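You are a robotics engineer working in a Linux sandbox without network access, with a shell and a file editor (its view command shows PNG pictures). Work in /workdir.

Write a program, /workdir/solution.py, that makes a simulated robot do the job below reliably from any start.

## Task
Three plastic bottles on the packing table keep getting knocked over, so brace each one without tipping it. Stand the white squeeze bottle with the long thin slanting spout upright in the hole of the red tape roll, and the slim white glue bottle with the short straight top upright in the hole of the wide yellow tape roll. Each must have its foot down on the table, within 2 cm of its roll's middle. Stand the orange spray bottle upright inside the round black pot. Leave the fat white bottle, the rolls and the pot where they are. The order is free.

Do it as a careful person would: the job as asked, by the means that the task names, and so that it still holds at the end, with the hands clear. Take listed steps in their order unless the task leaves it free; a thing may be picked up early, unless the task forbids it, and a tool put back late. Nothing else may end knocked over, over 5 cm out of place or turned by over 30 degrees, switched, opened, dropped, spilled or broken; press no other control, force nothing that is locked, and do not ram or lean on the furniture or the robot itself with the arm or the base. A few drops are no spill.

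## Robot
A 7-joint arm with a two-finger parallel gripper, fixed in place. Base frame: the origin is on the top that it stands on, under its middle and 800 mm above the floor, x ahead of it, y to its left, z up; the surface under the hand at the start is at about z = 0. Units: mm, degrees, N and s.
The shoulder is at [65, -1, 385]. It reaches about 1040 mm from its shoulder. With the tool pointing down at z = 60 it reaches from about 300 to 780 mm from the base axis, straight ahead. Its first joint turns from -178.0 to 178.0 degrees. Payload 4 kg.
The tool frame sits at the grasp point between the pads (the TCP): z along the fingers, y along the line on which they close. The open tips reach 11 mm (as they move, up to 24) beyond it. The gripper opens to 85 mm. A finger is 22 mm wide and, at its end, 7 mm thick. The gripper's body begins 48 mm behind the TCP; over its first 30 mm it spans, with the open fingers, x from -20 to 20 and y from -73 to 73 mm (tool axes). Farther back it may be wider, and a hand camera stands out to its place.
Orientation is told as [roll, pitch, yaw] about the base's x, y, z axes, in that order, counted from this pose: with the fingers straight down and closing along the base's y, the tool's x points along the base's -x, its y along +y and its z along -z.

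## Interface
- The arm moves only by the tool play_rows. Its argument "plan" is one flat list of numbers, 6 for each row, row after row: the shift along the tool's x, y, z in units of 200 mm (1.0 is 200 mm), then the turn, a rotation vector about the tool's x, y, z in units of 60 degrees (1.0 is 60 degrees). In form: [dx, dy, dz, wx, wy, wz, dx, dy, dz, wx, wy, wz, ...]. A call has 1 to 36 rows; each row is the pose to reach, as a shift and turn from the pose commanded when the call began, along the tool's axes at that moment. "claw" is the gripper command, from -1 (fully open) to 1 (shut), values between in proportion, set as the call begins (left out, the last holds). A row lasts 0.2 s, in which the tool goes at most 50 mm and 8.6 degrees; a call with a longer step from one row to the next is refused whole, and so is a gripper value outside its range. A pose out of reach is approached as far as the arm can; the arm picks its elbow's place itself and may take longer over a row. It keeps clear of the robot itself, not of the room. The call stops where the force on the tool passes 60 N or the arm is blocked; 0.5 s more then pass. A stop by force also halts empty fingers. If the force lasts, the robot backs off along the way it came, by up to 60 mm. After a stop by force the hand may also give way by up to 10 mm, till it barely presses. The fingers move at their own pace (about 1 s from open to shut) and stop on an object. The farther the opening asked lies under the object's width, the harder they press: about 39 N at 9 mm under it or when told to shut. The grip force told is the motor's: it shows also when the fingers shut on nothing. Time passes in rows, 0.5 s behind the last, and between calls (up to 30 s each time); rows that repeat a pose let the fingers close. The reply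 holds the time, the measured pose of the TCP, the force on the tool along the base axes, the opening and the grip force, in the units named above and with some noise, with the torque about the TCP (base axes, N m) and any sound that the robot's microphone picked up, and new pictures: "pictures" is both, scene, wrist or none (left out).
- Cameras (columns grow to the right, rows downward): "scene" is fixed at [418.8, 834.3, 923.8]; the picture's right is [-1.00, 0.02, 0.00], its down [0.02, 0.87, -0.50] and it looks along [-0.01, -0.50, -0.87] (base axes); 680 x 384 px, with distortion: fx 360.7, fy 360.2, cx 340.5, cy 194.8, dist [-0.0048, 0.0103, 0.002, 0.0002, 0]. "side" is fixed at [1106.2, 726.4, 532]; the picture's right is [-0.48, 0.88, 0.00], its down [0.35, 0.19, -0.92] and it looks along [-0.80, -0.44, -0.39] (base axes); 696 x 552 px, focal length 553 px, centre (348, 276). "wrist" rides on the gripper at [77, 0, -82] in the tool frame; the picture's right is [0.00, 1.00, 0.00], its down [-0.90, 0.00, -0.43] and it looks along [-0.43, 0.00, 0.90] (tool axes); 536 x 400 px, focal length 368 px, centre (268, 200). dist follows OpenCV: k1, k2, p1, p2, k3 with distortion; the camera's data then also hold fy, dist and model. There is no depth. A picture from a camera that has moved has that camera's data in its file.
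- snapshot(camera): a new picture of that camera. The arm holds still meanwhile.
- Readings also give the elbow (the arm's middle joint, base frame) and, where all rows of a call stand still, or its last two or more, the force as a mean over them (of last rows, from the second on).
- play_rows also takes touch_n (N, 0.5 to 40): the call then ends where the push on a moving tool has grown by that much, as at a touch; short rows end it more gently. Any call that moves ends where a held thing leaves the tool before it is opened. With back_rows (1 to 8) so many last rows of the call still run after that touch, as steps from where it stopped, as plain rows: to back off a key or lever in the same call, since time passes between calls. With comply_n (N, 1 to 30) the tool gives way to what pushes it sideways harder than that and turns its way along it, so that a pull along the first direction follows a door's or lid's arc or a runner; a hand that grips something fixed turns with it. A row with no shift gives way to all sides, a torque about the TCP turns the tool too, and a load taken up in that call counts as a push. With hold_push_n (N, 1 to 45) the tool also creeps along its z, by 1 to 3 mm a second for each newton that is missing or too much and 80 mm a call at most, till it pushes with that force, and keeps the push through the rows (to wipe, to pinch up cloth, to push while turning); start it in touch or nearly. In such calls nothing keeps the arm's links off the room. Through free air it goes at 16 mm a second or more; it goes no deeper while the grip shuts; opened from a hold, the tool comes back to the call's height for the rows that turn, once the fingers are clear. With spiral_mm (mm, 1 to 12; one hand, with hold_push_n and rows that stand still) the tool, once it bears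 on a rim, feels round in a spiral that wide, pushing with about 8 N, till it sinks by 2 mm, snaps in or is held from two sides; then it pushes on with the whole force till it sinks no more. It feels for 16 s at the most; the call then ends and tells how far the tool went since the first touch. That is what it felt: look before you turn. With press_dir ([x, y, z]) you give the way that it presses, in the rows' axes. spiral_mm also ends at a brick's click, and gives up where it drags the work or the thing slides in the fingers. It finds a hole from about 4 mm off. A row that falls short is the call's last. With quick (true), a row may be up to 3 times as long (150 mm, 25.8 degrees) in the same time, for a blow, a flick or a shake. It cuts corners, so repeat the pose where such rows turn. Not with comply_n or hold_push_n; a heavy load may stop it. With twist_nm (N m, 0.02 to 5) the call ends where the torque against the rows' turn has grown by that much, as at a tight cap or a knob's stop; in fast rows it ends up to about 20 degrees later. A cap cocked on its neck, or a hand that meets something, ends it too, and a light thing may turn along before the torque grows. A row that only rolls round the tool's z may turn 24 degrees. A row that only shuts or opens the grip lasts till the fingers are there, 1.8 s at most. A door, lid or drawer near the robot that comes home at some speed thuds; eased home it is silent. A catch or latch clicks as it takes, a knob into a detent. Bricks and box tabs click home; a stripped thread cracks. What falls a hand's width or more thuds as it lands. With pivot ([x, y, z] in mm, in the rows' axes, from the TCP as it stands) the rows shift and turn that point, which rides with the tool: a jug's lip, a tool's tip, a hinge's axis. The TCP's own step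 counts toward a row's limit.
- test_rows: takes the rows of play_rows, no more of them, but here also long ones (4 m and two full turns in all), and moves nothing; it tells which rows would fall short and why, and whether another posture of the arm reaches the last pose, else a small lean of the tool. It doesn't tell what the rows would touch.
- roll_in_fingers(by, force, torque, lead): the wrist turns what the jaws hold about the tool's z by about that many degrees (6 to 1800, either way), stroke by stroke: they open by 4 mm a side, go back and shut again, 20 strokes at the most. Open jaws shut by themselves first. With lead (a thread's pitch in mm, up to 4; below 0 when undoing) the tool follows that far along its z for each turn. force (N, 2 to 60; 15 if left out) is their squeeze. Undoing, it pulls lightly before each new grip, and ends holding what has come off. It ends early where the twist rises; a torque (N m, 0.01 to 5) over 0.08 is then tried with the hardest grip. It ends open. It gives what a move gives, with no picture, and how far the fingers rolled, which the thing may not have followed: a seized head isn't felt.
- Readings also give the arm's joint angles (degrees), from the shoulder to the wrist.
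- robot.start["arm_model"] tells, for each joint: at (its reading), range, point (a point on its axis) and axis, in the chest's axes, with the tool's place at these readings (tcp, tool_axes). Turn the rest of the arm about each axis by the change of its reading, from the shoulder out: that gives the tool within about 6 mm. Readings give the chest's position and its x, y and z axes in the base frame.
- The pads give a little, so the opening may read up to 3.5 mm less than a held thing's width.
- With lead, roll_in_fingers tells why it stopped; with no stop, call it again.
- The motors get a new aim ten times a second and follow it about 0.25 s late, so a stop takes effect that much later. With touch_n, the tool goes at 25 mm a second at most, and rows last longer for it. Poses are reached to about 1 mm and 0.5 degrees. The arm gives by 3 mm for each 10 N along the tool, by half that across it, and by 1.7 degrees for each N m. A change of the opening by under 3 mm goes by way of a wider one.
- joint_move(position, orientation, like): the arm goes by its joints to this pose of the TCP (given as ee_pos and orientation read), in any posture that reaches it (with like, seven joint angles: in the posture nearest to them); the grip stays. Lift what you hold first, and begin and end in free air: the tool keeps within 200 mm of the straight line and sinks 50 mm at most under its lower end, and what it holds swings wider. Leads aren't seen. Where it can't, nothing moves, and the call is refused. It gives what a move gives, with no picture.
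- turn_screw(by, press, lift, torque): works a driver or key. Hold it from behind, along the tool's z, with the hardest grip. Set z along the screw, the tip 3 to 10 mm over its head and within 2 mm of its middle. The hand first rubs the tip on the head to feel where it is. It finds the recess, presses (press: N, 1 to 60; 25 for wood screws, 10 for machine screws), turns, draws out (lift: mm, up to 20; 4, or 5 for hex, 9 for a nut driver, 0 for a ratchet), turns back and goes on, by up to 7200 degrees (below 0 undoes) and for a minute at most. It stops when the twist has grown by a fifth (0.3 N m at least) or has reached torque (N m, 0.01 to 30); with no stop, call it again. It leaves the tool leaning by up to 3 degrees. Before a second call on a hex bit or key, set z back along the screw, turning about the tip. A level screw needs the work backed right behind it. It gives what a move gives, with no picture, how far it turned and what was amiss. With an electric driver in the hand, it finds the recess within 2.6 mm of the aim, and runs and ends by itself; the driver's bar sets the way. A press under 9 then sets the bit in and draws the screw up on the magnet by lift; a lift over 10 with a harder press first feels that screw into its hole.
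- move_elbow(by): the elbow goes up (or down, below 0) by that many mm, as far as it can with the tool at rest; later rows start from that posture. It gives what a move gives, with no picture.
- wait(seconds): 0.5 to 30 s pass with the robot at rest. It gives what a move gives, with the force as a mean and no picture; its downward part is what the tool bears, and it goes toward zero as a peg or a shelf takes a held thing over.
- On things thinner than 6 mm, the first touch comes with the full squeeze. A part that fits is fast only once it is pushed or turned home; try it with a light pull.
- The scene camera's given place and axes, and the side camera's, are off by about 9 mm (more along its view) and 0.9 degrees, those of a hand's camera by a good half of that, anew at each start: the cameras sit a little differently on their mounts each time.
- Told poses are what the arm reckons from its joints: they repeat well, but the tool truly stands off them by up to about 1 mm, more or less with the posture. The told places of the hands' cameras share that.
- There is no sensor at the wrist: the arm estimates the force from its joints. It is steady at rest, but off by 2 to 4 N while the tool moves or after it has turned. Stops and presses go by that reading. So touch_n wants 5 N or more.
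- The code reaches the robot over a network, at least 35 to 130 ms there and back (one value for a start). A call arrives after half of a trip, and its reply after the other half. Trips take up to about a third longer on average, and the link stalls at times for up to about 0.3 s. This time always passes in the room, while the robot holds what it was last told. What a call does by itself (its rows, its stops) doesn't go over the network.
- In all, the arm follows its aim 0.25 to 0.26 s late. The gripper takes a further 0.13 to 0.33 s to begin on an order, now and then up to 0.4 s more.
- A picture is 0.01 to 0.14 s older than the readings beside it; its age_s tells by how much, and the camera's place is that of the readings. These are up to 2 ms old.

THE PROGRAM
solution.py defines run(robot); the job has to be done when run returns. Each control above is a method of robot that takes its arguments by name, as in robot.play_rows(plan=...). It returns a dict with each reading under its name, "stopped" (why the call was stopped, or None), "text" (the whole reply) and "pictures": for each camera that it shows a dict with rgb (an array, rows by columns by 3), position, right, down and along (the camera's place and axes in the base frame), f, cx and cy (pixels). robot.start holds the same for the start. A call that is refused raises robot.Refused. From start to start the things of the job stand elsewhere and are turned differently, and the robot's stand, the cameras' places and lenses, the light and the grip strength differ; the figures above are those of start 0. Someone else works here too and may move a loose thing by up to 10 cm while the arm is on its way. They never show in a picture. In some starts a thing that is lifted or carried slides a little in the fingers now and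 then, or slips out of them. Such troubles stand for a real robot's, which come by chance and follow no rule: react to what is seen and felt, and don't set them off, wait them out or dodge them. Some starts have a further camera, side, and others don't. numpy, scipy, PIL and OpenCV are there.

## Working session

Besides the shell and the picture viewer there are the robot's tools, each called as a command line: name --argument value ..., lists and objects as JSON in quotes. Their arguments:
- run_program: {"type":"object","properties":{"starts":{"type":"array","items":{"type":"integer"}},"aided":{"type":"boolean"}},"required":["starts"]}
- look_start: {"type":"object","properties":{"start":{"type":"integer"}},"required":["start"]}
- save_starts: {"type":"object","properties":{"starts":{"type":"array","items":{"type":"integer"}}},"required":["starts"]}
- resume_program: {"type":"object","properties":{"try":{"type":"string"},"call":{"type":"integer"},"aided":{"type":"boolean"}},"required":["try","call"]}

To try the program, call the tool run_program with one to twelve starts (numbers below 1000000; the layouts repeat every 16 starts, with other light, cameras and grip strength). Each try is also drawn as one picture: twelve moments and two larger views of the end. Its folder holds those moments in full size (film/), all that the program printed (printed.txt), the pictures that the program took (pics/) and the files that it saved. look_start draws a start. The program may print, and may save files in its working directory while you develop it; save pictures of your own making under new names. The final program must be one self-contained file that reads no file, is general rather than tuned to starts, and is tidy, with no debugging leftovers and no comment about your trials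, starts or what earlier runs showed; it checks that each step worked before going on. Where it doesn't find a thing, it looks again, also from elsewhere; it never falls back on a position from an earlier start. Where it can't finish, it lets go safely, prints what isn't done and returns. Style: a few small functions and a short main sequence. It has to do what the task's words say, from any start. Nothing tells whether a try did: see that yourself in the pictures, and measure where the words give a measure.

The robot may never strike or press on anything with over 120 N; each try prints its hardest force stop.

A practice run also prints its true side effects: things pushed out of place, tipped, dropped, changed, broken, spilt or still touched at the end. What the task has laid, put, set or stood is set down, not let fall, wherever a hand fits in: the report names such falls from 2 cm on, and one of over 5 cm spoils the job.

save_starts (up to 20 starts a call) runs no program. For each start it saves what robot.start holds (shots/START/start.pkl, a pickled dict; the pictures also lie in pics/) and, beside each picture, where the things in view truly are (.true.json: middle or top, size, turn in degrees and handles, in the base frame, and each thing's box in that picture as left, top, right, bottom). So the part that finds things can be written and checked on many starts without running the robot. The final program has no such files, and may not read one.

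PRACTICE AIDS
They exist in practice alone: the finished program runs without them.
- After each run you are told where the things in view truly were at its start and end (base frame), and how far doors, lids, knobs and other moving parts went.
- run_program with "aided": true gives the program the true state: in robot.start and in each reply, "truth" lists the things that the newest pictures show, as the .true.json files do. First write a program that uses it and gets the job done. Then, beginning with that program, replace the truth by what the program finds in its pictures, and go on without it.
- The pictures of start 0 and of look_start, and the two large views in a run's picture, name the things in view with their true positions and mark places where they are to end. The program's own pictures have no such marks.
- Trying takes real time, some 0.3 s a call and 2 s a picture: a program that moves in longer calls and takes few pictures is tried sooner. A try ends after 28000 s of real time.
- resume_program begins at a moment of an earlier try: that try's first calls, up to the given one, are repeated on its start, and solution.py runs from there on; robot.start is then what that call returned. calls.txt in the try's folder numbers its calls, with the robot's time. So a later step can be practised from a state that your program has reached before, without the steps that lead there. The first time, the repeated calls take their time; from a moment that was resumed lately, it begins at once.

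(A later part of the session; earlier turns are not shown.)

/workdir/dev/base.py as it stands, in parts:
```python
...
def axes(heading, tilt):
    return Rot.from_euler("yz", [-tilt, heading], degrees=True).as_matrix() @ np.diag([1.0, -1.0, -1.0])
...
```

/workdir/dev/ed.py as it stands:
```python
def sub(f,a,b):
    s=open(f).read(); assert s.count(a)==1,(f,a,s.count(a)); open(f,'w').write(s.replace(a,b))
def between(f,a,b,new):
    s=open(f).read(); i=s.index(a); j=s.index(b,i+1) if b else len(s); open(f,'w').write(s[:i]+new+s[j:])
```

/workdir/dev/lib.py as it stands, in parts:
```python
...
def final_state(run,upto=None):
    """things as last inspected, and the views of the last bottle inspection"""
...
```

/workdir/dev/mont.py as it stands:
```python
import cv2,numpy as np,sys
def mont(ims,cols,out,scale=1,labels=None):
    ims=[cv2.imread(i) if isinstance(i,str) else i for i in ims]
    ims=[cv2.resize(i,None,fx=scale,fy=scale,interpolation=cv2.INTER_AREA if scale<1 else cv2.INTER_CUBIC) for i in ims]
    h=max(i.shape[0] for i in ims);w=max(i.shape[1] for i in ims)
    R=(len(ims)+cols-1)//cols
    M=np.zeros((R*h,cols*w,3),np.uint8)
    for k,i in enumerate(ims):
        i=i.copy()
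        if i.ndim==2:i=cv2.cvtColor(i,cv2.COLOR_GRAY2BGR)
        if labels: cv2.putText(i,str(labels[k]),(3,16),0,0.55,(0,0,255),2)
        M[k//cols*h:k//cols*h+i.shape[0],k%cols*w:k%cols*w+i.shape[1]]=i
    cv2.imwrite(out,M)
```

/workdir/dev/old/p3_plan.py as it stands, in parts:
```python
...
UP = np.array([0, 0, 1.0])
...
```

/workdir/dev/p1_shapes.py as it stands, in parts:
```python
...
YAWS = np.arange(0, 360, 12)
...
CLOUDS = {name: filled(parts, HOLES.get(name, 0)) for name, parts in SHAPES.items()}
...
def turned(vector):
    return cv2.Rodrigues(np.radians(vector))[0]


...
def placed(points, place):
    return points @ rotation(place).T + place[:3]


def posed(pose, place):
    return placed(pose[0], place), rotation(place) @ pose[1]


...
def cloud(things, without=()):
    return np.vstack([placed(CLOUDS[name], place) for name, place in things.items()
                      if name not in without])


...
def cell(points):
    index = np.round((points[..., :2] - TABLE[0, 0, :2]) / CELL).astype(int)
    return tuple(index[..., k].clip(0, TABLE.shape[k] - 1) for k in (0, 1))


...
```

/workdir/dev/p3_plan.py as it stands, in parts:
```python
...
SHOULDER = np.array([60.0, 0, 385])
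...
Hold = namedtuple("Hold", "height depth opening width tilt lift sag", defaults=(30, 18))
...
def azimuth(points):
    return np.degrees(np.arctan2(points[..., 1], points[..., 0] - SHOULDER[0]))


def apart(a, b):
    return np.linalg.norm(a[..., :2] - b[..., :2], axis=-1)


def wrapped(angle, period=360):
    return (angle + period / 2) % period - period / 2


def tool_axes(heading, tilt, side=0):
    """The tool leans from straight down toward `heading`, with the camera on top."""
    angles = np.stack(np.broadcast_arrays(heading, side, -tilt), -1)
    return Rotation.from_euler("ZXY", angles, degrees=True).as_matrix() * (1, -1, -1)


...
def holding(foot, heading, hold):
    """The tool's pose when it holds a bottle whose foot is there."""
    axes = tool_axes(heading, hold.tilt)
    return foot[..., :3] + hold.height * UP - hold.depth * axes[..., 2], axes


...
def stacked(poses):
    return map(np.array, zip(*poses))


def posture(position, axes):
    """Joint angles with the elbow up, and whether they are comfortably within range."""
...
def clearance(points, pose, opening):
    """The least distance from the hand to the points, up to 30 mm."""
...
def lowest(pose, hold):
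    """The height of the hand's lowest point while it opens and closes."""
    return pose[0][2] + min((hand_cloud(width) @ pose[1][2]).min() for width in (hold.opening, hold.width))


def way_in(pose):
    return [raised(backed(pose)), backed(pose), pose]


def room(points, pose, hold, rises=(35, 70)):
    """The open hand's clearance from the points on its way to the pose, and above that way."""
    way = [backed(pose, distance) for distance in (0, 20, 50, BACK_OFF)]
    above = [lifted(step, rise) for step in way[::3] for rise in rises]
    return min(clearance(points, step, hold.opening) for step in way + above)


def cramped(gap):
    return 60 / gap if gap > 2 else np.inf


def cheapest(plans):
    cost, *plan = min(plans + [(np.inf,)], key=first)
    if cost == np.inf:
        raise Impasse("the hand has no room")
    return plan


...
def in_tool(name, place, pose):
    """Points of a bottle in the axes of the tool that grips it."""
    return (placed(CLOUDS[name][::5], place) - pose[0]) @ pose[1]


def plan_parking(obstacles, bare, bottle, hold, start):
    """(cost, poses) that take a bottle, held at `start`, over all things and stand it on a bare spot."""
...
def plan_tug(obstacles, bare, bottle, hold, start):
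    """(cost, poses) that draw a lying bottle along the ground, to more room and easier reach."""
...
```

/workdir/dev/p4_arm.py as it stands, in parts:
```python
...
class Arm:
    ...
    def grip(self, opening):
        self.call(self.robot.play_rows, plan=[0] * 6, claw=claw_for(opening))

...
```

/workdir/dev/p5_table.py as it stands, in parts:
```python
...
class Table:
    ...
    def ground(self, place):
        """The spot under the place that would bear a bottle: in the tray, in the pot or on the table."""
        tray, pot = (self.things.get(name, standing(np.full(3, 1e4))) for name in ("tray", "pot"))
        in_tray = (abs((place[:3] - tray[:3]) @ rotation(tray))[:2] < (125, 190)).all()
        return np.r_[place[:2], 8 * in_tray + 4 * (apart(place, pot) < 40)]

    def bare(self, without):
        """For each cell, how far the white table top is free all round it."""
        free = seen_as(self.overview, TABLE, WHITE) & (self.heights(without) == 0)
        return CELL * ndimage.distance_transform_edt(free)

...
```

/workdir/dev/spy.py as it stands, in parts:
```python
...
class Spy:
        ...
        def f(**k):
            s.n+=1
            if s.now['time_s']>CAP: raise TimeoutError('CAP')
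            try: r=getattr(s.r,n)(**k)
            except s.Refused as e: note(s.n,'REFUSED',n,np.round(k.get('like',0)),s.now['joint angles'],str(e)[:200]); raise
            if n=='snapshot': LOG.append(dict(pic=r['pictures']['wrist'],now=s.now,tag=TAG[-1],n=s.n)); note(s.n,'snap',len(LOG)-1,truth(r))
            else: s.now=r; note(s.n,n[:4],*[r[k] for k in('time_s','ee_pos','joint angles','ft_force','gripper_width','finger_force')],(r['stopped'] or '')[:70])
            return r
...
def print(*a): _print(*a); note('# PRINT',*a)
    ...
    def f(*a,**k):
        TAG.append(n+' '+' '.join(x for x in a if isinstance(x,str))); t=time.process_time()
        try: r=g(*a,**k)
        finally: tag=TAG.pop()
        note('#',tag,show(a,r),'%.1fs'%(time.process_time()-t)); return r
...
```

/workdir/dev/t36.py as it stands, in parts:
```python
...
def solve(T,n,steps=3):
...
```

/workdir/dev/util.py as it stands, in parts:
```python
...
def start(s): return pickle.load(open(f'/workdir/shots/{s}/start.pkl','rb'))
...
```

resume_program --try "018_start67" --call 110 --aided true

```text
start 67: the program ran to its end; ended at 480 s after 7 calls; force stops 0; side effects: spray bottle is still touched; picture: runs/019_start67/film.png
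truly, at the start (base frame, mm): wash bottle middle [489.0, 705.0, 102.0], turned 5.0 degrees; packing table middle [1089.0, 580.0, -400.0], turned -135.0 degrees; glue bottle middle [958.0, 80.0, 68.0], turned -149.0 degrees; small spray bottle middle [891.0, 454.0, 112.0], turned 143.0 degrees; slop pot top [242.0, 211.0, 4.0], turned -116.0 degrees; coiled green belt middle [629.0, -233.0, 10.0], turned -135.0 degrees; hand coder middle [439.0, 183.0, 103.0], turned -135.0 degrees
truly, at the end (base frame, mm): wash bottle middle [489.0, 706.0, 102.0], turned 5.0 degrees; packing table middle [1089.0, 580.0, -400.0], turned -135.0 degrees; glue bottle middle [958.0, 80.0, 68.0], turned -149.0 degrees; small spray bottle middle [642.0, 169.0, 105.0], turned 175.0 degrees; slop pot top [242.0, 211.0, 4.0], turned -116.0 degrees; small spray bottle trigger middle [677.0, 129.0, 158.0], turned to -0.0 degrees (shut 0.0, open 20.0); hand coder middle [439.0, 183.0, 103.0], turned -135.0 degrees; roll of packing tape middle [445.0, 318.0, 25.0], turned -135.0 degrees; coiled green belt middle [629.0, -233.0, 10.0], turned -135.0 degrees; slop pot middle [242.0, 211.0, 50.0], turned -116.0 degrees; white rag middle [961.0, -135.0, 14.0], its own corners [[1065.0, -100.0, 4.0], [961.0, -164.0, 1.0], [879.0, -197.0, 2.0], [913.0, -36.0, 2.0]], 47% lying open
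truly, parts that move: small spray bottle trigger turns from 0 (shut) to 20 (open) degrees: -0 at the start, -0 to -0 on the way, -0 at the end
held [648.5, 234.3, 148.3] 28.4 [0.1, -0.2, -1.4] [([660.0, 259.0, 115.0], -172.0, 18)]
open [648.5, 234.3, 148.5] 36.7 [-0.5, 0.5, 0.0] [([663.0, 258.0, 114.0], -173.0, 17)]
back30 [644.6, 204.0, 147.5] 36.7 [0.7, 0.7, -1.2] [([658.0, 226.0, 109.0], 177.0, 29)]
back90 [637.2, 144.9, 148.0] 36.3 [1.6, 1.6, -2.2] [([642.0, 169.0, 106.0], 175.0, 34)]
```

```bash
cd /workdir/dev; cat p[1-9]_*.py spy.py > ../solution.py; python -c "
from mont import *
a=cv2.imread('../runs/019_start67/seq.png'); f=cv2.imread('../runs/019_start67/film.png')
b=cv2.resize(f[620:980,0:640],None,fx=1.25,fy=1.25)
mont([cv2.resize(a,None,fx=.65,fy=.65)],1,'/tmp/a.png'); a=cv2.imread('/tmp/a.png'); M=np.zeros((a.shape[0]+b.shape[0],a.shape[1],3),np.uint8); M[:a.shape[0]]=a; M[a.shape[0]:,:b.shape[1]]=b; cv2.imwrite('/tmp/a.png',M)"
```

```text
(no output)
```

View /tmp/a.png

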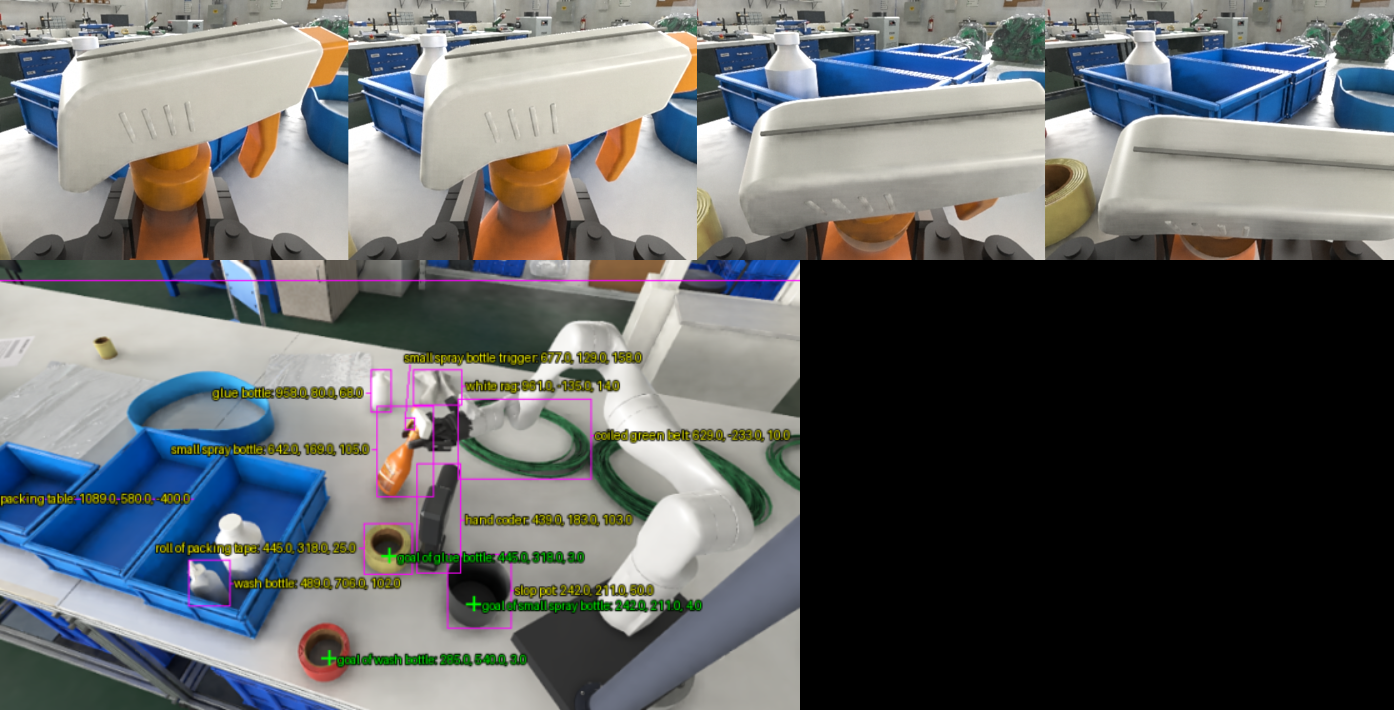

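```bash
cd /workdir/dev; export OMP_NUM_THREADS=1 OPENBLAS_NUM_THREADS=1; python - <<'E'
from ed import *
f='p3_plan.py'
between(f,'# Holds on a fallen bottle','class Trouble','''# Holds on a fallen bottle: the line that is gripped, the sides round it that the hand may come
# from, the greatest tilt at which the hold is firm enough to stand the bottle up, and then
# height along the line, depth, opening and width.
AXIS, SPOUT = np.zeros(6), np.array([20.0, 0, 176, 0, 78, 0])
ROUND, ENDS, FACES = range(0, 360, 10), (0, 180), (80, 90, 100, 260, 270, 280)
FALLEN_TILTS = 15, 30, 45, 58, 66, 74, 82, 90, 105, 120, 135
FALLEN_HOLDS = {
    "squeeze bottle": [(AXIS, ROUND, 90, 123, 14, 48, 31), (AXIS, ROUND, 90, 123, 16, 40, 31),
                       (AXIS, ROUND, 90, 70, 8, 74, 55), (AXIS, ROUND, 90, 45, 8, 74, 55),
                       (AXIS, ROUND, 90, 146, 17, 22, 5),
                       (SPOUT, ROUND, 0, 14, 10, 24, 5), (SPOUT, ROUND, 0, 36, 10, 24, 5)],
    "glue bottle": [(AXIS, ROUND, 90, 127, 14, 44, 23), (AXIS, ROUND, 90, 127, 16, 34, 23),
                    (AXIS, ROUND, 90, 80, 8, 78, 59), (AXIS, ROUND, 90, 50, 8, 78, 59),
                    (AXIS, ROUND, 0, 25, 8, 78, 59)],
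    "spray bottle": [(AXIS, ROUND, 82, 148, 16, 36, 27), (AXIS, ENDS, 82, 206, 6, 70, 23),
                     (AXIS, FACES, 0, 70, 0, 85, 81), (AXIS, FACES, 0, 30, 0, 85, 81)],
}


''')
between(f,'def plan_tug','def underside','''def plan_tug(obstacles, bare, bottle, hold, start, yaw):
    """(cost, poses) that draw a bottle, lying toward `yaw`, along the ground to where it is easier to grip.

    That is in the open, well within reach and across the arm. The spout serves only to pull ahead.
    """
    nearest, best = KDTree(obstacles), (np.inf, None)
    veers, turns = (range(-36, 37, 12), [0]) if hold.width < 12 else (YAWS[::2], (0, -30, 30, -60, 60))
    for veer, length, turn in product(veers, (40, 65, 95, 140, 190), turns):
        shift = length * tool_axes(yaw + veer, 90)[:, 2]
        way = [(start[0] + part * shift, turned(part * turn * UP) @ start[1]) for part in np.linspace(0, 1, 7)]
        points = np.array([position + bottle[::5] @ axes.T for position, axes in way])
        gaps, end = nearest.query(points, distance_upper_bound=90)[0].min(1).clip(0, 90), way[-1][0]
        cost = (abs(apart(end, SHOULDER) - 540) / 15 + abs(abs(wrapped(yaw + turn - azimuth(end))) - 70) / 10
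                - gaps[-1] / 5 + 15 * (bare[cell(points[-1])] == 0).mean())
        if cost < best[0] and gaps.min() > min(gaps[0], 15) - 3 and posture(*stacked(way + way_in(way[-1])))[1].all():
            gap = min(room(obstacles, way[-1], hold), *(clearance(obstacles, pose, hold.width) for pose in way))
            best = min(best, (cost + cramped(gap), way), key=first)
    return best


def fallen_grasps(obstacles, name, place, floor):
    """(cost, hold, pose, whether it can stand the bottle up) of the ways to grip a fallen bottle."""
    obstacles = obstacles[apart(obstacles, place) < 500]
    for (line, sides, firm, *size), tilt, side in product(FALLEN_HOLDS[name], FALLEN_TILTS, ROUND):
        hold = Hold(*size, tilt)
        upright = holding(np.zeros(3), side, hold)
        pose = posed(posed(upright, line), place)
        if side not in sides or pose[1][2, 2] > -0.3:
            continue
        under = lowest(pose, hold) - floor
        if under > 3 and posture(*stacked(way_in(pose)))[1].all():
            own = room(placed(CLOUDS[name], place), pose, hold, ())
            awkward = 15 / under + 30 / hold.width + tilt / 15 + 8 * abs(pose[1][2, 1])
            cost = cramped(room(obstacles, pose, hold)) + cramped(4 * own) + awkward
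            if cost < np.inf:
                yield cost, hold, pose, tilt <= firm and lowest(upright, hold) > 8


def plan_righting(things, bare, name, floor):
    """The hold and the poses that stand a fallen bottle up, or else draw it to where that is easier."""
    obstacles, place, plans = cloud(things, [name]), things[name], []
    grasps = sorted(fallen_grasps(obstacles, name, place, floor), key=first)
    for cost, hold, pose, _ in [grasp for grasp in grasps if grasp[3]][:8]:
        more, way = plan_parking(obstacles, bare, in_tool(name, place, pose), hold, pose)
        plans.append((cost + more, hold, way))
    for cost, hold, pose, _ in grasps[:8]:
        more, way = plan_tug(obstacles, bare, in_tool(name, place, pose), hold, pose, place[3])
        plans.append((cost + more + 100, hold, way))
    return cheapest(plans)


''')
E
python - <<'E'
from t36 import *
for run,n,upto in [('018_start60','squeeze bottle',104),('018_start60','squeeze bottle',152),('018_start60','squeeze bottle',201),('018_start67','spray bottle',93),('018_start67','spray bottle',191),('018_start67','spray bottle',225),('018_start65','spray bottle',102),('018_start65','spray bottle',130),('018_start64','spray bottle',101),('018_start74','spray bottle',110),('016_start48','squeeze bottle',None),('016_start50','squeeze bottle',None)]:
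    T=final_state('../runs/'+run,upto); t=time.time(); p=T.things[n]
    G=list(fallen_grasps(cloud(T.things,[n]),n,p,T.ground(p)[2]))
    print(run,p.round(),len(G),sum(g[3] for g in G),solve(T,n),'%.0fs'%(time.time()-t),flush=True)
E
```

```text
018_start60 [521. 634.  37. 353.  91. 191.] 8 2 ['stand146/90 z405'] 6s
018_start60 [558. 633.  36. 329.  90. 195.] 26 1 ['stand146/82 z303'] 8s
018_start60 [502. 645.  36. 335.  83. 200.] 3 0 ['tug36 [39  7] 0', 'tug36 [ 26 -30] 0', 'stand146/82 z301'] 30s
018_start67 [677. 254.  33. 130.  95. 264.] 24 5 ['stand148/82 z193'] 28s
018_start67 [314.  78.  32. 147.  94.  84.] 11 0 ['tug30 [ 134 -135] 60', 'stand148/74 z195'] 24s
018_start67 [416.  23.  31. 187.  93.  82.] 20 0 ['tug30 [189 -17] 60', 'stand148/74 z195'] 23s
018_start65 [561. 227.  35.  56.  96. 270.] 21 0 ['tug148 [ -71 -176] 30', 'stand148/82 z193'] 32s
018_start65 [695. 333.  35.  79.  96. 270.] 8 0 ['tug30 [ -75 -174] 0', 'tug30 [-38 -87] 0', 'stand148/82 z193'] 31s
018_start64 [602. 183.  36. 224.  96.  95.] 33 2 ['stand148/82 z335'] 5s
018_start74 [377. 276.  34.   8.  96.  90.] 22 0 ['tug30 [17 93] -30', 'stand148/82 z305'] 20s
016_start48 [490. 678.  37. 344.  91. 179.] 12 0 ['tug14 [ 31 -26] 0', 'stand146/90 z334'] 10s
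016_start50 [556. 667.  38. -12.  92. 200.] 5 0 ['tug36 [39 -8] 0', 'NONE'] 4s
```

```bash
cd /workdir/dev; ls; wc -l p[1-9]_*.py; cat p1_shapes.py p2_see.py
```

```text
J.sh
a.txt
aided.py
b.txt
base.py
c.txt
drop.py
drop2.py
drop3.py
ed.py
ev.py
ev_old.py
exp1.py
exp2.py
held.sh
lay.py
lib.py
mkset.py
mock.py
mont.py
mounts.pkl
old
p1_shapes.py
p2_see.py
p3_plan.py
p4_arm.py
p5_table.py
p6_job.py
sets
spy.py
t1.py
t10.py
t11.py
t12.py
t13.py
t14.py
t15.py
t16.py
t17.py
t18.py
t19.py
t2.py
t20.py
t21.py
t22.py
t23.py
t24.py
t25.py
t3.py
t30.py
t31.py
t32.py
t33.out
t33.py
t34.py
t35.py
t36.out
t36.py
t4.py
t5.py
t6.py
t7.py
t8.py
t9.py
util.py
  183 p1_shapes.py
  237 p2_see.py
  356 p3_plan.py
  108 p4_arm.py
  137 p5_table.py
  111 p6_job.py
 1132 total
"""Stand three bottles upright in their holders: two tape rolls and a pot.

Things are found by fitting their outlines to pictures of the wrist camera.
A thing's place is [x, y, z, yaw, lean, spin]: the middle of its foot, its turn
about the vertical, its lean that way, and its turn about its own axis. The tool's
pose is (position, axes). Units are mm and degrees; pixels are complex numbers.
"""
from collections import namedtuple
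from contextlib import contextmanager, suppress
from functools import cache, cached_property
from itertools import cycle, product

import cv2
import numpy as np
from scipy import ndimage
from scipy.spatial import KDTree
from scipy.spatial.transform import Rotation, Slerp


# ---------------------------------------------------------------- shapes

def ring(z, radius, across=None):
    angle = np.linspace(0, 2 * np.pi, 32, endpoint=False)
    return np.c_[radius * np.cos(angle), (across or radius) * np.sin(angle), np.full(32, z)]


def lathe(*rings):
    """Convex parts between successive rings (z, radius[, radius across])."""
    return [np.vstack([ring(*low), ring(*high)]) for low, high in zip(rings, rings[1:])]


def slab(half, *corners):
    """A convex part with these (x, z) corners, reaching `half` to either side."""
    return [np.array([(x, y, z) for x, z in corners for y in (-half, half)], float)]


def box(xs, ys, zs):
    return [np.array([(x, y, z) for x in xs for y in ys for z in zs], float)]


SHAPES = {
    "squeeze bottle": lathe((0, 28), (84, 28), (110, 13), (116, 13)) + lathe((116, 16), (130, 16))
    + slab(2.5, (-3, 130), (3, 130), (3, 162), (-3, 164))
    + slab(2.5, (3, 162), (-3, 164), (20, 179), (21, 173))
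    + slab(2.5, (20, 179), (21, 173), (68, 183), (67, 188)),
    "glue bottle": lathe((0, 30), (98, 30), (116, 12), (135, 12)),
    "spray bottle": lathe((0, 41, 26), (80, 41, 26), (140, 13.5), (163, 13.5))
    + lathe((163, 16.5), (180, 16.5))
    + slab(6, (37, 156), (45, 156), (46, 172), (39, 200), (30, 200))
    + slab(11, (44, 201), (44, 224), (-27, 222), (-41, 190), (-36, 180))
    + box((44, 58), (-8, 8), (207, 223)),
    "squeeze body": lathe((0, 28), (84, 28), (108, 15), (130, 16)),
    "spray body": lathe((0, 41, 26), (80, 41, 26), (140, 14), (180, 16)),
    "fat bottle": lathe((0, 47), (128, 47), (165, 19), (172, 19)) + lathe((172, 22), (190, 22)),
    "red roll": lathe((0, 49.3), (48, 49.3)),
    "yellow roll": lathe((0, 54.6), (50, 54.6)),
    "pot": lathe((0, 53), (100, 64)),
    "coder": box((-108, -8), (-25, 25), (0, 25)) + box((-90, -45), (-20, 20), (25, 105))
    + box((-105, -12), (-24, 24), (105, 203)) + box((-12, 110), (-20, 20), (110, 150)),
    "tray": [part for side in (-1, 1) for k in range(-2, 2) for part in
             box((123 * side, 135 * side), (100 * k, 100 * k + 100), (0, 115))
             + box((67.5 * k, 67.5 * k + 67.5), (188 * side, 200 * side), (0, 115))],
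    "stand": [box((x, x + 30), (-140, 200), [105])[0] for x in range(-80, 130, 30)]
    + [ring(z, 35)[::4] + (-58, 167, 0) for z in range(100, 700, 20)]
    + [ring(z, 60)[::4] + (60, 0, 0) for z in range(100, 460, 20)],
}
PADS = [box((-10.6, 9.2), (42.4 * side, 50.4 * side), (-24, 10.3))[0] for side in (-1, 1)]
WHITE, DARK, RED, ORANGE, YELLOW, BLUE, GREEN, OTHER, ANY = 1, 2, 4, 8, 16, 32, 64, 128, 255
COLOURS = {"red roll": RED, "yellow roll": YELLOW, "pot": DARK, "spray bottle": ORANGE,
           "spray body": ORANGE, "coder": DARK, "tray": BLUE}
# Above these heights lies the part that tells a bottle from others and shows how it is turned.
TOPS = {"squeeze bottle": 140, "spray bottle": 183}
# Stand-ins without that part, for a first search that need not try every turn.
ROUGH = {"squeeze bottle": "squeeze body", "spray bottle": "spray body"}
YAWS = np.arange(0, 360, 12)
ROUGH_YAWS = {"spray bottle": YAWS[:15:2], "tray": YAWS[:15], "coder": YAWS}
HOLES = {"red roll": 41, "yellow roll": 41, "pot": 55}


def filled(parts, hole=0):
    """Points about 6 mm apart on all lines between the corners of each part."""
    lines = [np.linspace(part[:, None], part[None], int(np.ptp(part, axis=0).max() / 4) + 2)
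             for part in parts]
    points = np.vstack([line.reshape(-1, 3) for line in lines])
    points = points[np.hypot(points[:, 0], points[:, 1]) >= hole]
    return points[np.unique((points / 6).round() @ (1, 1e3, 1e6), return_index=True)[1]]


CLOUDS = {name: filled(parts, HOLES.get(name, 0)) for name, parts in SHAPES.items()}
UP = np.array([0, 0, 1.0])


def turned(vector):
    return cv2.Rodrigues(np.radians(vector))[0]


def rotation(place):
    return turned(place[3] * UP) @ turned((0, place[4], 0)) @ turned(place[5] * UP)


def placed(points, place):
    return points @ rotation(place).T + place[:3]


def posed(pose, place):
    return placed(pose[0], place), rotation(place) @ pose[1]


def middle(place):
    return placed(60 * UP, place)


def standing(spot, yaw=0):
    return np.r_[spot[:3], yaw, 0.0, 0.0]


def leaning(name, spot, yaw, lean):
    """The place of a bottle that touches the ground and has its middle over the spot."""
    place = np.r_[0.0, 0, 0, yaw, lean, 90]
    place[:3] = spot - np.r_[middle(place)[:2], placed(CLOUDS[name], place)[:, 2].min()]
    return place


def cloud(things, without=()):
    return np.vstack([placed(CLOUDS[name], place) for name, place in things.items()
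                      if name not in without])


def grid(*ranges):
    return np.stack(np.meshgrid(*ranges, indexing="ij"), axis=-1).astype(float)


def square(reach, step):
    """Level shifts of up to `reach` each way."""
    line = np.arange(-reach, reach + 1, step)
    return grid(line, line, [0]).reshape(-1, 3)


CELL = 10
TABLE = grid(np.arange(-400, 1200, CELL), np.arange(-1000, 1200, CELL), [0])[:, :, 0]


def cell(points):
    index = np.round((points[..., :2] - TABLE[0, 0, :2]) / CELL).astype(int)
    return tuple(index[..., k].clip(0, TABLE.shape[k] - 1) for k in (0, 1))


def relief(points):
    """Height of the highest point over each cell of the table."""
    heights = np.zeros(TABLE.shape[:2])
    np.maximum.at(heights, cell(points), points[:, 2])
    return heights


def hand_links(opening):
    """One half of hand and wrist in tool axes, as rounded bars.

    Each row is: y and z of one end, y and z of the other, radius, least and greatest x.
    """
    y = opening / 2
    z = np.sqrt(57.5 ** 2 - (y - 5.5) ** 2) - 44
    knuckle = 1.25 * z - 87.6
    return np.array([
        [y + 3.5, z + 8, y + 3.5, z - 26, 3.5, -11, 11], [y + 9, z - 5, y + 9, z - 30, 4.5, -9, 9],
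        [y + 8, z - 30, y + 26, z - 40, 6, -14, 14], [y + 26, z - 40, 62, knuckle, 6, -14, 14],
        [y + 8, z - 33, 13, -78, 6.5, -20, 20], [62, knuckle, 30, -84, 7, -14, 14],
        [0, -68, 10, -85, 20, -20, 20], [0, -95, 22, -90, 18, -22, 22],
        [0, -103, 5, -103, 19, -58, 0], [0, -103, 5, -103, 19, 62, 98],
        [0, -120, 1, -120, 14, 0, 70], [0, -130, 0, -280, 38, -38, 38],
        [0, -300, 0, -320, 90, -48, 48]])


def hand_parts(links):
    return [np.vstack([box((x0, x1), (side * y - r, side * y + r), (z - r, z + r))[0]
                       for y, z in ((y0, z0), (y1, z1))])
            for y0, z0, y1, z1, r, x0, x1 in links for side in (-1, 1)]


@cache
def hand_cloud(opening):
    return filled(hand_parts(hand_links(opening)))


# ---------------------------------------------------------------- seeing

def colour_classes(rgb):
    hue, saturation, value = cv2.split(cv2.cvtColor(rgb, cv2.COLOR_RGB2HSV))
    chroma = saturation * value
    tests = {RED: ((hue < 11) | (hue > 340)) & (saturation > 0.4) & (chroma > 30),
             ORANGE: (hue < 42) & (saturation > 0.45) & (chroma > 40),
             YELLOW: (hue > 38) & (hue < 72) & (saturation > 0.27) & (chroma > 25),
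             BLUE: (hue > 190) & (hue < 245) & (saturation > 0.5) & (chroma > 25),
             GREEN: (abs(hue - 135) < 50) & (saturation > value / 1000) & (chroma > 8),
             WHITE: (saturation < 0.27) & (value > 105),
             WHITE | DARK: (saturation < 0.2) & (value > 75),
             DARK: value <= 105}
    return np.select(list(tests.values()), list(tests), OTHER).astype(np.uint8)


def read(image, pixels):
    rows, columns = image.shape[:2]
    return image[pixels.imag.clip(0, rows - 1).astype(int), pixels.real.clip(0, columns - 1).astype(int)]


class View:
    """A wrist picture. `mount` corrects the camera's told place: a shift and a turn."""

    def __init__(self, picture, tool, opening, mount):
        self.picture, self.tool, self.opening, self.mount = picture, tool, opening, mount
        self.told = np.column_stack([picture[key] for key in ("right", "down", "along")])
        rgb = self.smoothed()
        down, right = np.gradient(rgb, axis=(0, 1))
        doubled, energy = ((right + 1j * down) ** 2).mean(2), (right ** 2 + down ** 2).mean(2)
        self.edges = ndimage.gaussian_filter(doubled, 1.5) / (ndimage.gaussian_filter(energy, 1.5) + 3)
        self.colours = np.pad(colour_classes(rgb)[2:-2, 2:-2], 2)

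    def smoothed(self):
        return cv2.GaussianBlur(self.picture["rgb"].astype(np.float32), (0, 0), 0.8)

    @cached_property
    def usable(self):
        """The pixels that the fingers do not hide."""
        fingers = self.silhouette(self.on_tool(hand_parts(hand_links(self.opening)[:5])))[0]
        return (self.colours > 0) & (cv2.dilate(fingers, np.ones((9, 9))) == 0)

    @cached_property
    def weights(self):
        """How much each pixel counts: in glare, a missing edge says little."""
        glare = ndimage.uniform_filter(self.picture["rgb"].min(2), 5) > 250
        return self.usable * np.where(glare, 0.2, 1).astype(np.float32)

    def on_tool(self, parts):
        return [self.tool[0] + part @ self.tool[1].T for part in parts]

    def local(self, points):
        origin = self.picture["position"] + self.told @ self.mount[:3]
        return (points - origin) @ (self.told @ turned(self.mount[3:]))

    def project(self, points):
        x, y, z = np.moveaxis(self.local(points), -1, 0)
        return (x + 1j * y) * (self.picture["f"] / z.clip(1)) + complex(self.picture["cx"], self.picture["cy"])

    def silhouette(self, parts):
        """The mask that the parts cover, and the corners round each part in turn."""
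        mask, hulls = np.zeros_like(self.colours), []
        for part in parts:
            if self.local(part)[:, 2].min() > 10:
                pixels = self.project(part).view(float).reshape(-1, 2)
                hull = cv2.convexHull(pixels.astype(np.float32), returnPoints=False)[:, 0]
                cv2.fillConvexPoly(mask, pixels[hull].astype(np.int32), 1)
                hulls.append(part[np.r_[hull, hull[0]]])
        return mask, hulls

    def outline(self, parts, spacing=5):
        """Points on the outline of the parts, and its outward normals in the picture."""
        mask, hulls = self.silhouette(parts)
        points, normals = [np.zeros((0, 3))], [np.zeros(0, complex)]
        for hull in hulls:
            way = np.r_[0, np.linalg.norm(np.diff(hull, axis=0), axis=1).cumsum()]
            marks = np.arange(spacing / 2, way[-1], spacing)
            points.append(np.column_stack([np.interp(marks, way, axis) for axis in hull.T]))
            sides = np.diff(self.project(hull))[np.searchsorted(way, marks) - 1]
            normals.append(-1j * sides / abs(sides))
        points, normals = np.vstack(points), np.concatenate(normals)
        outer = read(mask * (self.colours > 0), self.project(points) + 2 * normals) == 0
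        return points[outer], normals[outer]

    def visible_outline(self, name, place, heights):
        """Points, normals and inside colours of a thing's outline, less what the relief hides."""
        points, normals = self.outline([placed(part, place) for part in SHAPES[name]], 12 if name == "tray" else 5)
        rays = np.linspace(points, self.picture["position"], 70)[2:]
        seen = (heights[cell(rays)] <= rays[..., 2]).all(0)
        top = (points[seen] - place[:3]) @ rotation(place)[:, 2] > TOPS.get(name, np.inf)
        return points[seen], normals[seen], np.where(top, ANY, COLOURS.get(name, WHITE))

    def shows(self, point, margin):
        x, y, z = self.local(point)
        half = np.array([self.picture["cx"], self.picture["cy"]]) * z / self.picture["f"]
        return z > 0 and (np.abs([x, y]) < half + margin).all()

    def agreement(self, pixels, normals, colour):
        """Up to 1 where an edge runs along the outline with this colour inside it."""
        along = (read(self.edges, pixels) * normals.conj() ** 2).real
        return along * (read(self.colours, pixels - 2 * normals) & colour > 0)

    def nearest_edges(self, points, normals, colour, reach):
        """The likeliest edge within `reach` pixels across the outline, and a weight for it."""
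        steps = np.arange(-reach, reach + 0.1, 0.5)
        pixels = self.project(points)[:, None] + steps * normals[:, None]
        sides = np.array([pixels - normals[:, None], pixels + normals[:, None]]) - (0.5 + 0.5j)
        inner, outer = np.stack([ndimage.map_coordinates(channel, [sides.imag, sides.real], order=1)
                                 for channel in cv2.split(self.smoothed())], -1)
        strength = ndimage.gaussian_filter1d(np.linalg.norm(outer - inner, axis=-1) / 2, 1, axis=1)
        merit = strength / (strength + 4) * np.exp(-(steps / reach) ** 2)
        merit *= strength == ndimage.maximum_filter1d(strength, 3, axis=1, mode="constant", cval=1e3)
        merit *= read(self.colours, pixels - 1.5 * normals[:, None]) & np.c_[colour] > 0
        return pixels[np.arange(len(pixels)), merit.argmax(1)], merit.max(1)


def likeness(views, name, place, heights, shifts=np.zeros((1, 3))):
    """How well the pictures show the thing at `place` plus each shift, from 0 to 1."""
    total, count = np.zeros((len(shifts), 2)), np.array([60, 20])
    for view in views:
        if view.shows(place[:3] + 60 * UP, 150):
            points, normals, colours = view.visible_outline(name, place, heights)
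            pixels = view.project(points + shifts[:, None])
            weights, body_or_top = read(view.weights, pixels), np.eye(2)[1 * (colours == ANY)]
            total += view.agreement(pixels, normals, colours) * weights @ body_or_top
            count = count + weights @ body_or_top
    body, top = (total / count).clip(0).T
    return np.sqrt(body * top) if name in TOPS else body


def first(items):
    return items[0]


def best_first(pairs):
    return sorted(pairs, key=first, reverse=True)


def best_around(views, name, places, heights, reach, step):
    """The best (likeness, place) within reach of each place, best first."""
    shifts, found = square(reach, step), []
    for place in places:
        values = likeness(views, name, place, heights, shifts)
        found.append((values.max(), place + standing(shifts[values.argmax()])))
    return best_first(found)


def seen_as(views, points, colour):
    """Whether the points have this colour in most of the pictures that show them."""
    seen = np.array([read(view.colours * view.usable, view.project(points)) for view in views])
    return (seen & colour > 0).sum(0) > 0.45 * (seen > 0).sum(0)


def settle(views, name, place, heights):
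    """The best upright (likeness, place) close to a rough place."""
    yaws = YAWS if name in TOPS else place[3] + np.array([0, -4, 4])
    return best_around(views, name, [standing(place, yaw) for yaw in yaws], heights, 15, 3)[0]


def search(views, name, spots, heights):
    """Likely (likeness, place) pairs for a thing that stands within 50 mm of the spots."""
    rough = [standing(spot, yaw) for spot in spots for yaw in ROUGH_YAWS.get(name, [0])]
    best = best_around(views, ROUGH.get(name, name), rough, 0 * heights, 49, 7)[:6]
    return [settle(views, name, place, heights) for _, place in best]


def search_fallen(views, name, spots, heights, leans=(90,)):
    """Likely (likeness, place) pairs for a bottle that leans or lies near the spots."""
    body, found = ROUGH.get(name, name), []
    rough = [leaning(body, spot, yaw, lean) for spot in spots for yaw in YAWS for lean in leans]
    nudges = grid([0], [0], (-6, 0, 6), (-4, 0, 4), (-5, 0, 5), [0]).reshape(-1, 6)
    for _, place in best_around(views, body, rough, 0 * heights, 49, 7)[:10]:
        for scale in (1, 1, 0.4):
            place = best_around(views, body, place + scale * nudges, heights, 8, 2)[0][1]
        found.append(best_around(views, name, [np.r_[place[:5], spin] for spin in YAWS + 6], heights, 4, 2)[0])
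    return found


def still_there(view, name, place, heights):
    """Whether one close picture shows the thing within a few mm of its place."""
    points, normals, colours = view.visible_outline(name, place, heights)
    pixels = view.project(points + square(5, 1)[:, None])
    weights = read(view.weights, pixels)
    agreeing = view.agreement(pixels, normals, colours) * weights
    return (agreeing.sum(1) > 0.3 * (weights.sum(1) + 5)).any()


def robust_step(residuals, values, spread):
    """One Gauss-Newton step on `values` (changed in place) that discounts outliers."""
    errors, weights = residuals()
    slopes = []
    for array, k in values:
        array[k] += 0.01
        slopes.append((residuals()[0] - errors) / 0.01)
        array[k] -= 0.01
    slopes, step = np.array(slopes), np.zeros(len(values))
    for _ in range(8):
        weighted = slopes * weights / (1 + ((errors + step @ slopes) / spread) ** 2)
        step = -np.linalg.solve(weighted @ slopes.T + 0.1 * np.eye(len(step)), weighted @ errors)
    for (array, k), change in zip(values, step):
        array[k] += change


def refine(views, things, names, calibrate=False):
    """Draw the things' outlines onto the pictures' edges; if asked, also by moving the camera."""
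    values = [(things[name], k) for name in names for k in (range(6) if things[name][4] else (0, 1, 3))]
    values += [(views[0].mount, k) for k in range(6) if calibrate]
    heights = {name: relief(cloud(things, [name])) for name in names}
    for reach in (7, 5, 3, 3):
        matches = []
        for view in views:
            for name in names:
                points, normals, colours = view.visible_outline(name, things[name], heights[name])
                pixels, weights = view.nearest_edges(points, normals, colours, reach)
                own = (points - things[name][:3]) @ rotation(things[name])
                matches.append((view, own, things[name], normals, pixels, weights * read(view.usable, pixels)))
            if calibrate:
                points, normals = view.outline(view.on_tool(PADS))
                matches.append((view, points, np.zeros(6), normals, *view.nearest_edges(points, normals, ANY, reach)))

        def residuals():
            return np.hstack([[((view.project(placed(own, place)) - pixels) * normals.conj()).real, weights]
                              for view, own, place, normals, pixels, weights in matches if weights.any()])
        robust_step(residuals, values, reach / 4)


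def locate_camera(views):
    """Shift the camera until the open fingers lie where the pictures show them."""
    line = np.arange(-15, 16)
    shifts, total = grid(line, line, line), 0
    for view in views:
        points, normals = view.outline(view.on_tool(PADS), 4)
        total += np.array([view.agreement(view.project(points - layer[:, :, None]), normals, ANY).sum(-1)
                           for layer in shifts @ view.told.T])
    views[0].mount[:3] += shifts.reshape(-1, 3)[total.argmax()]
```

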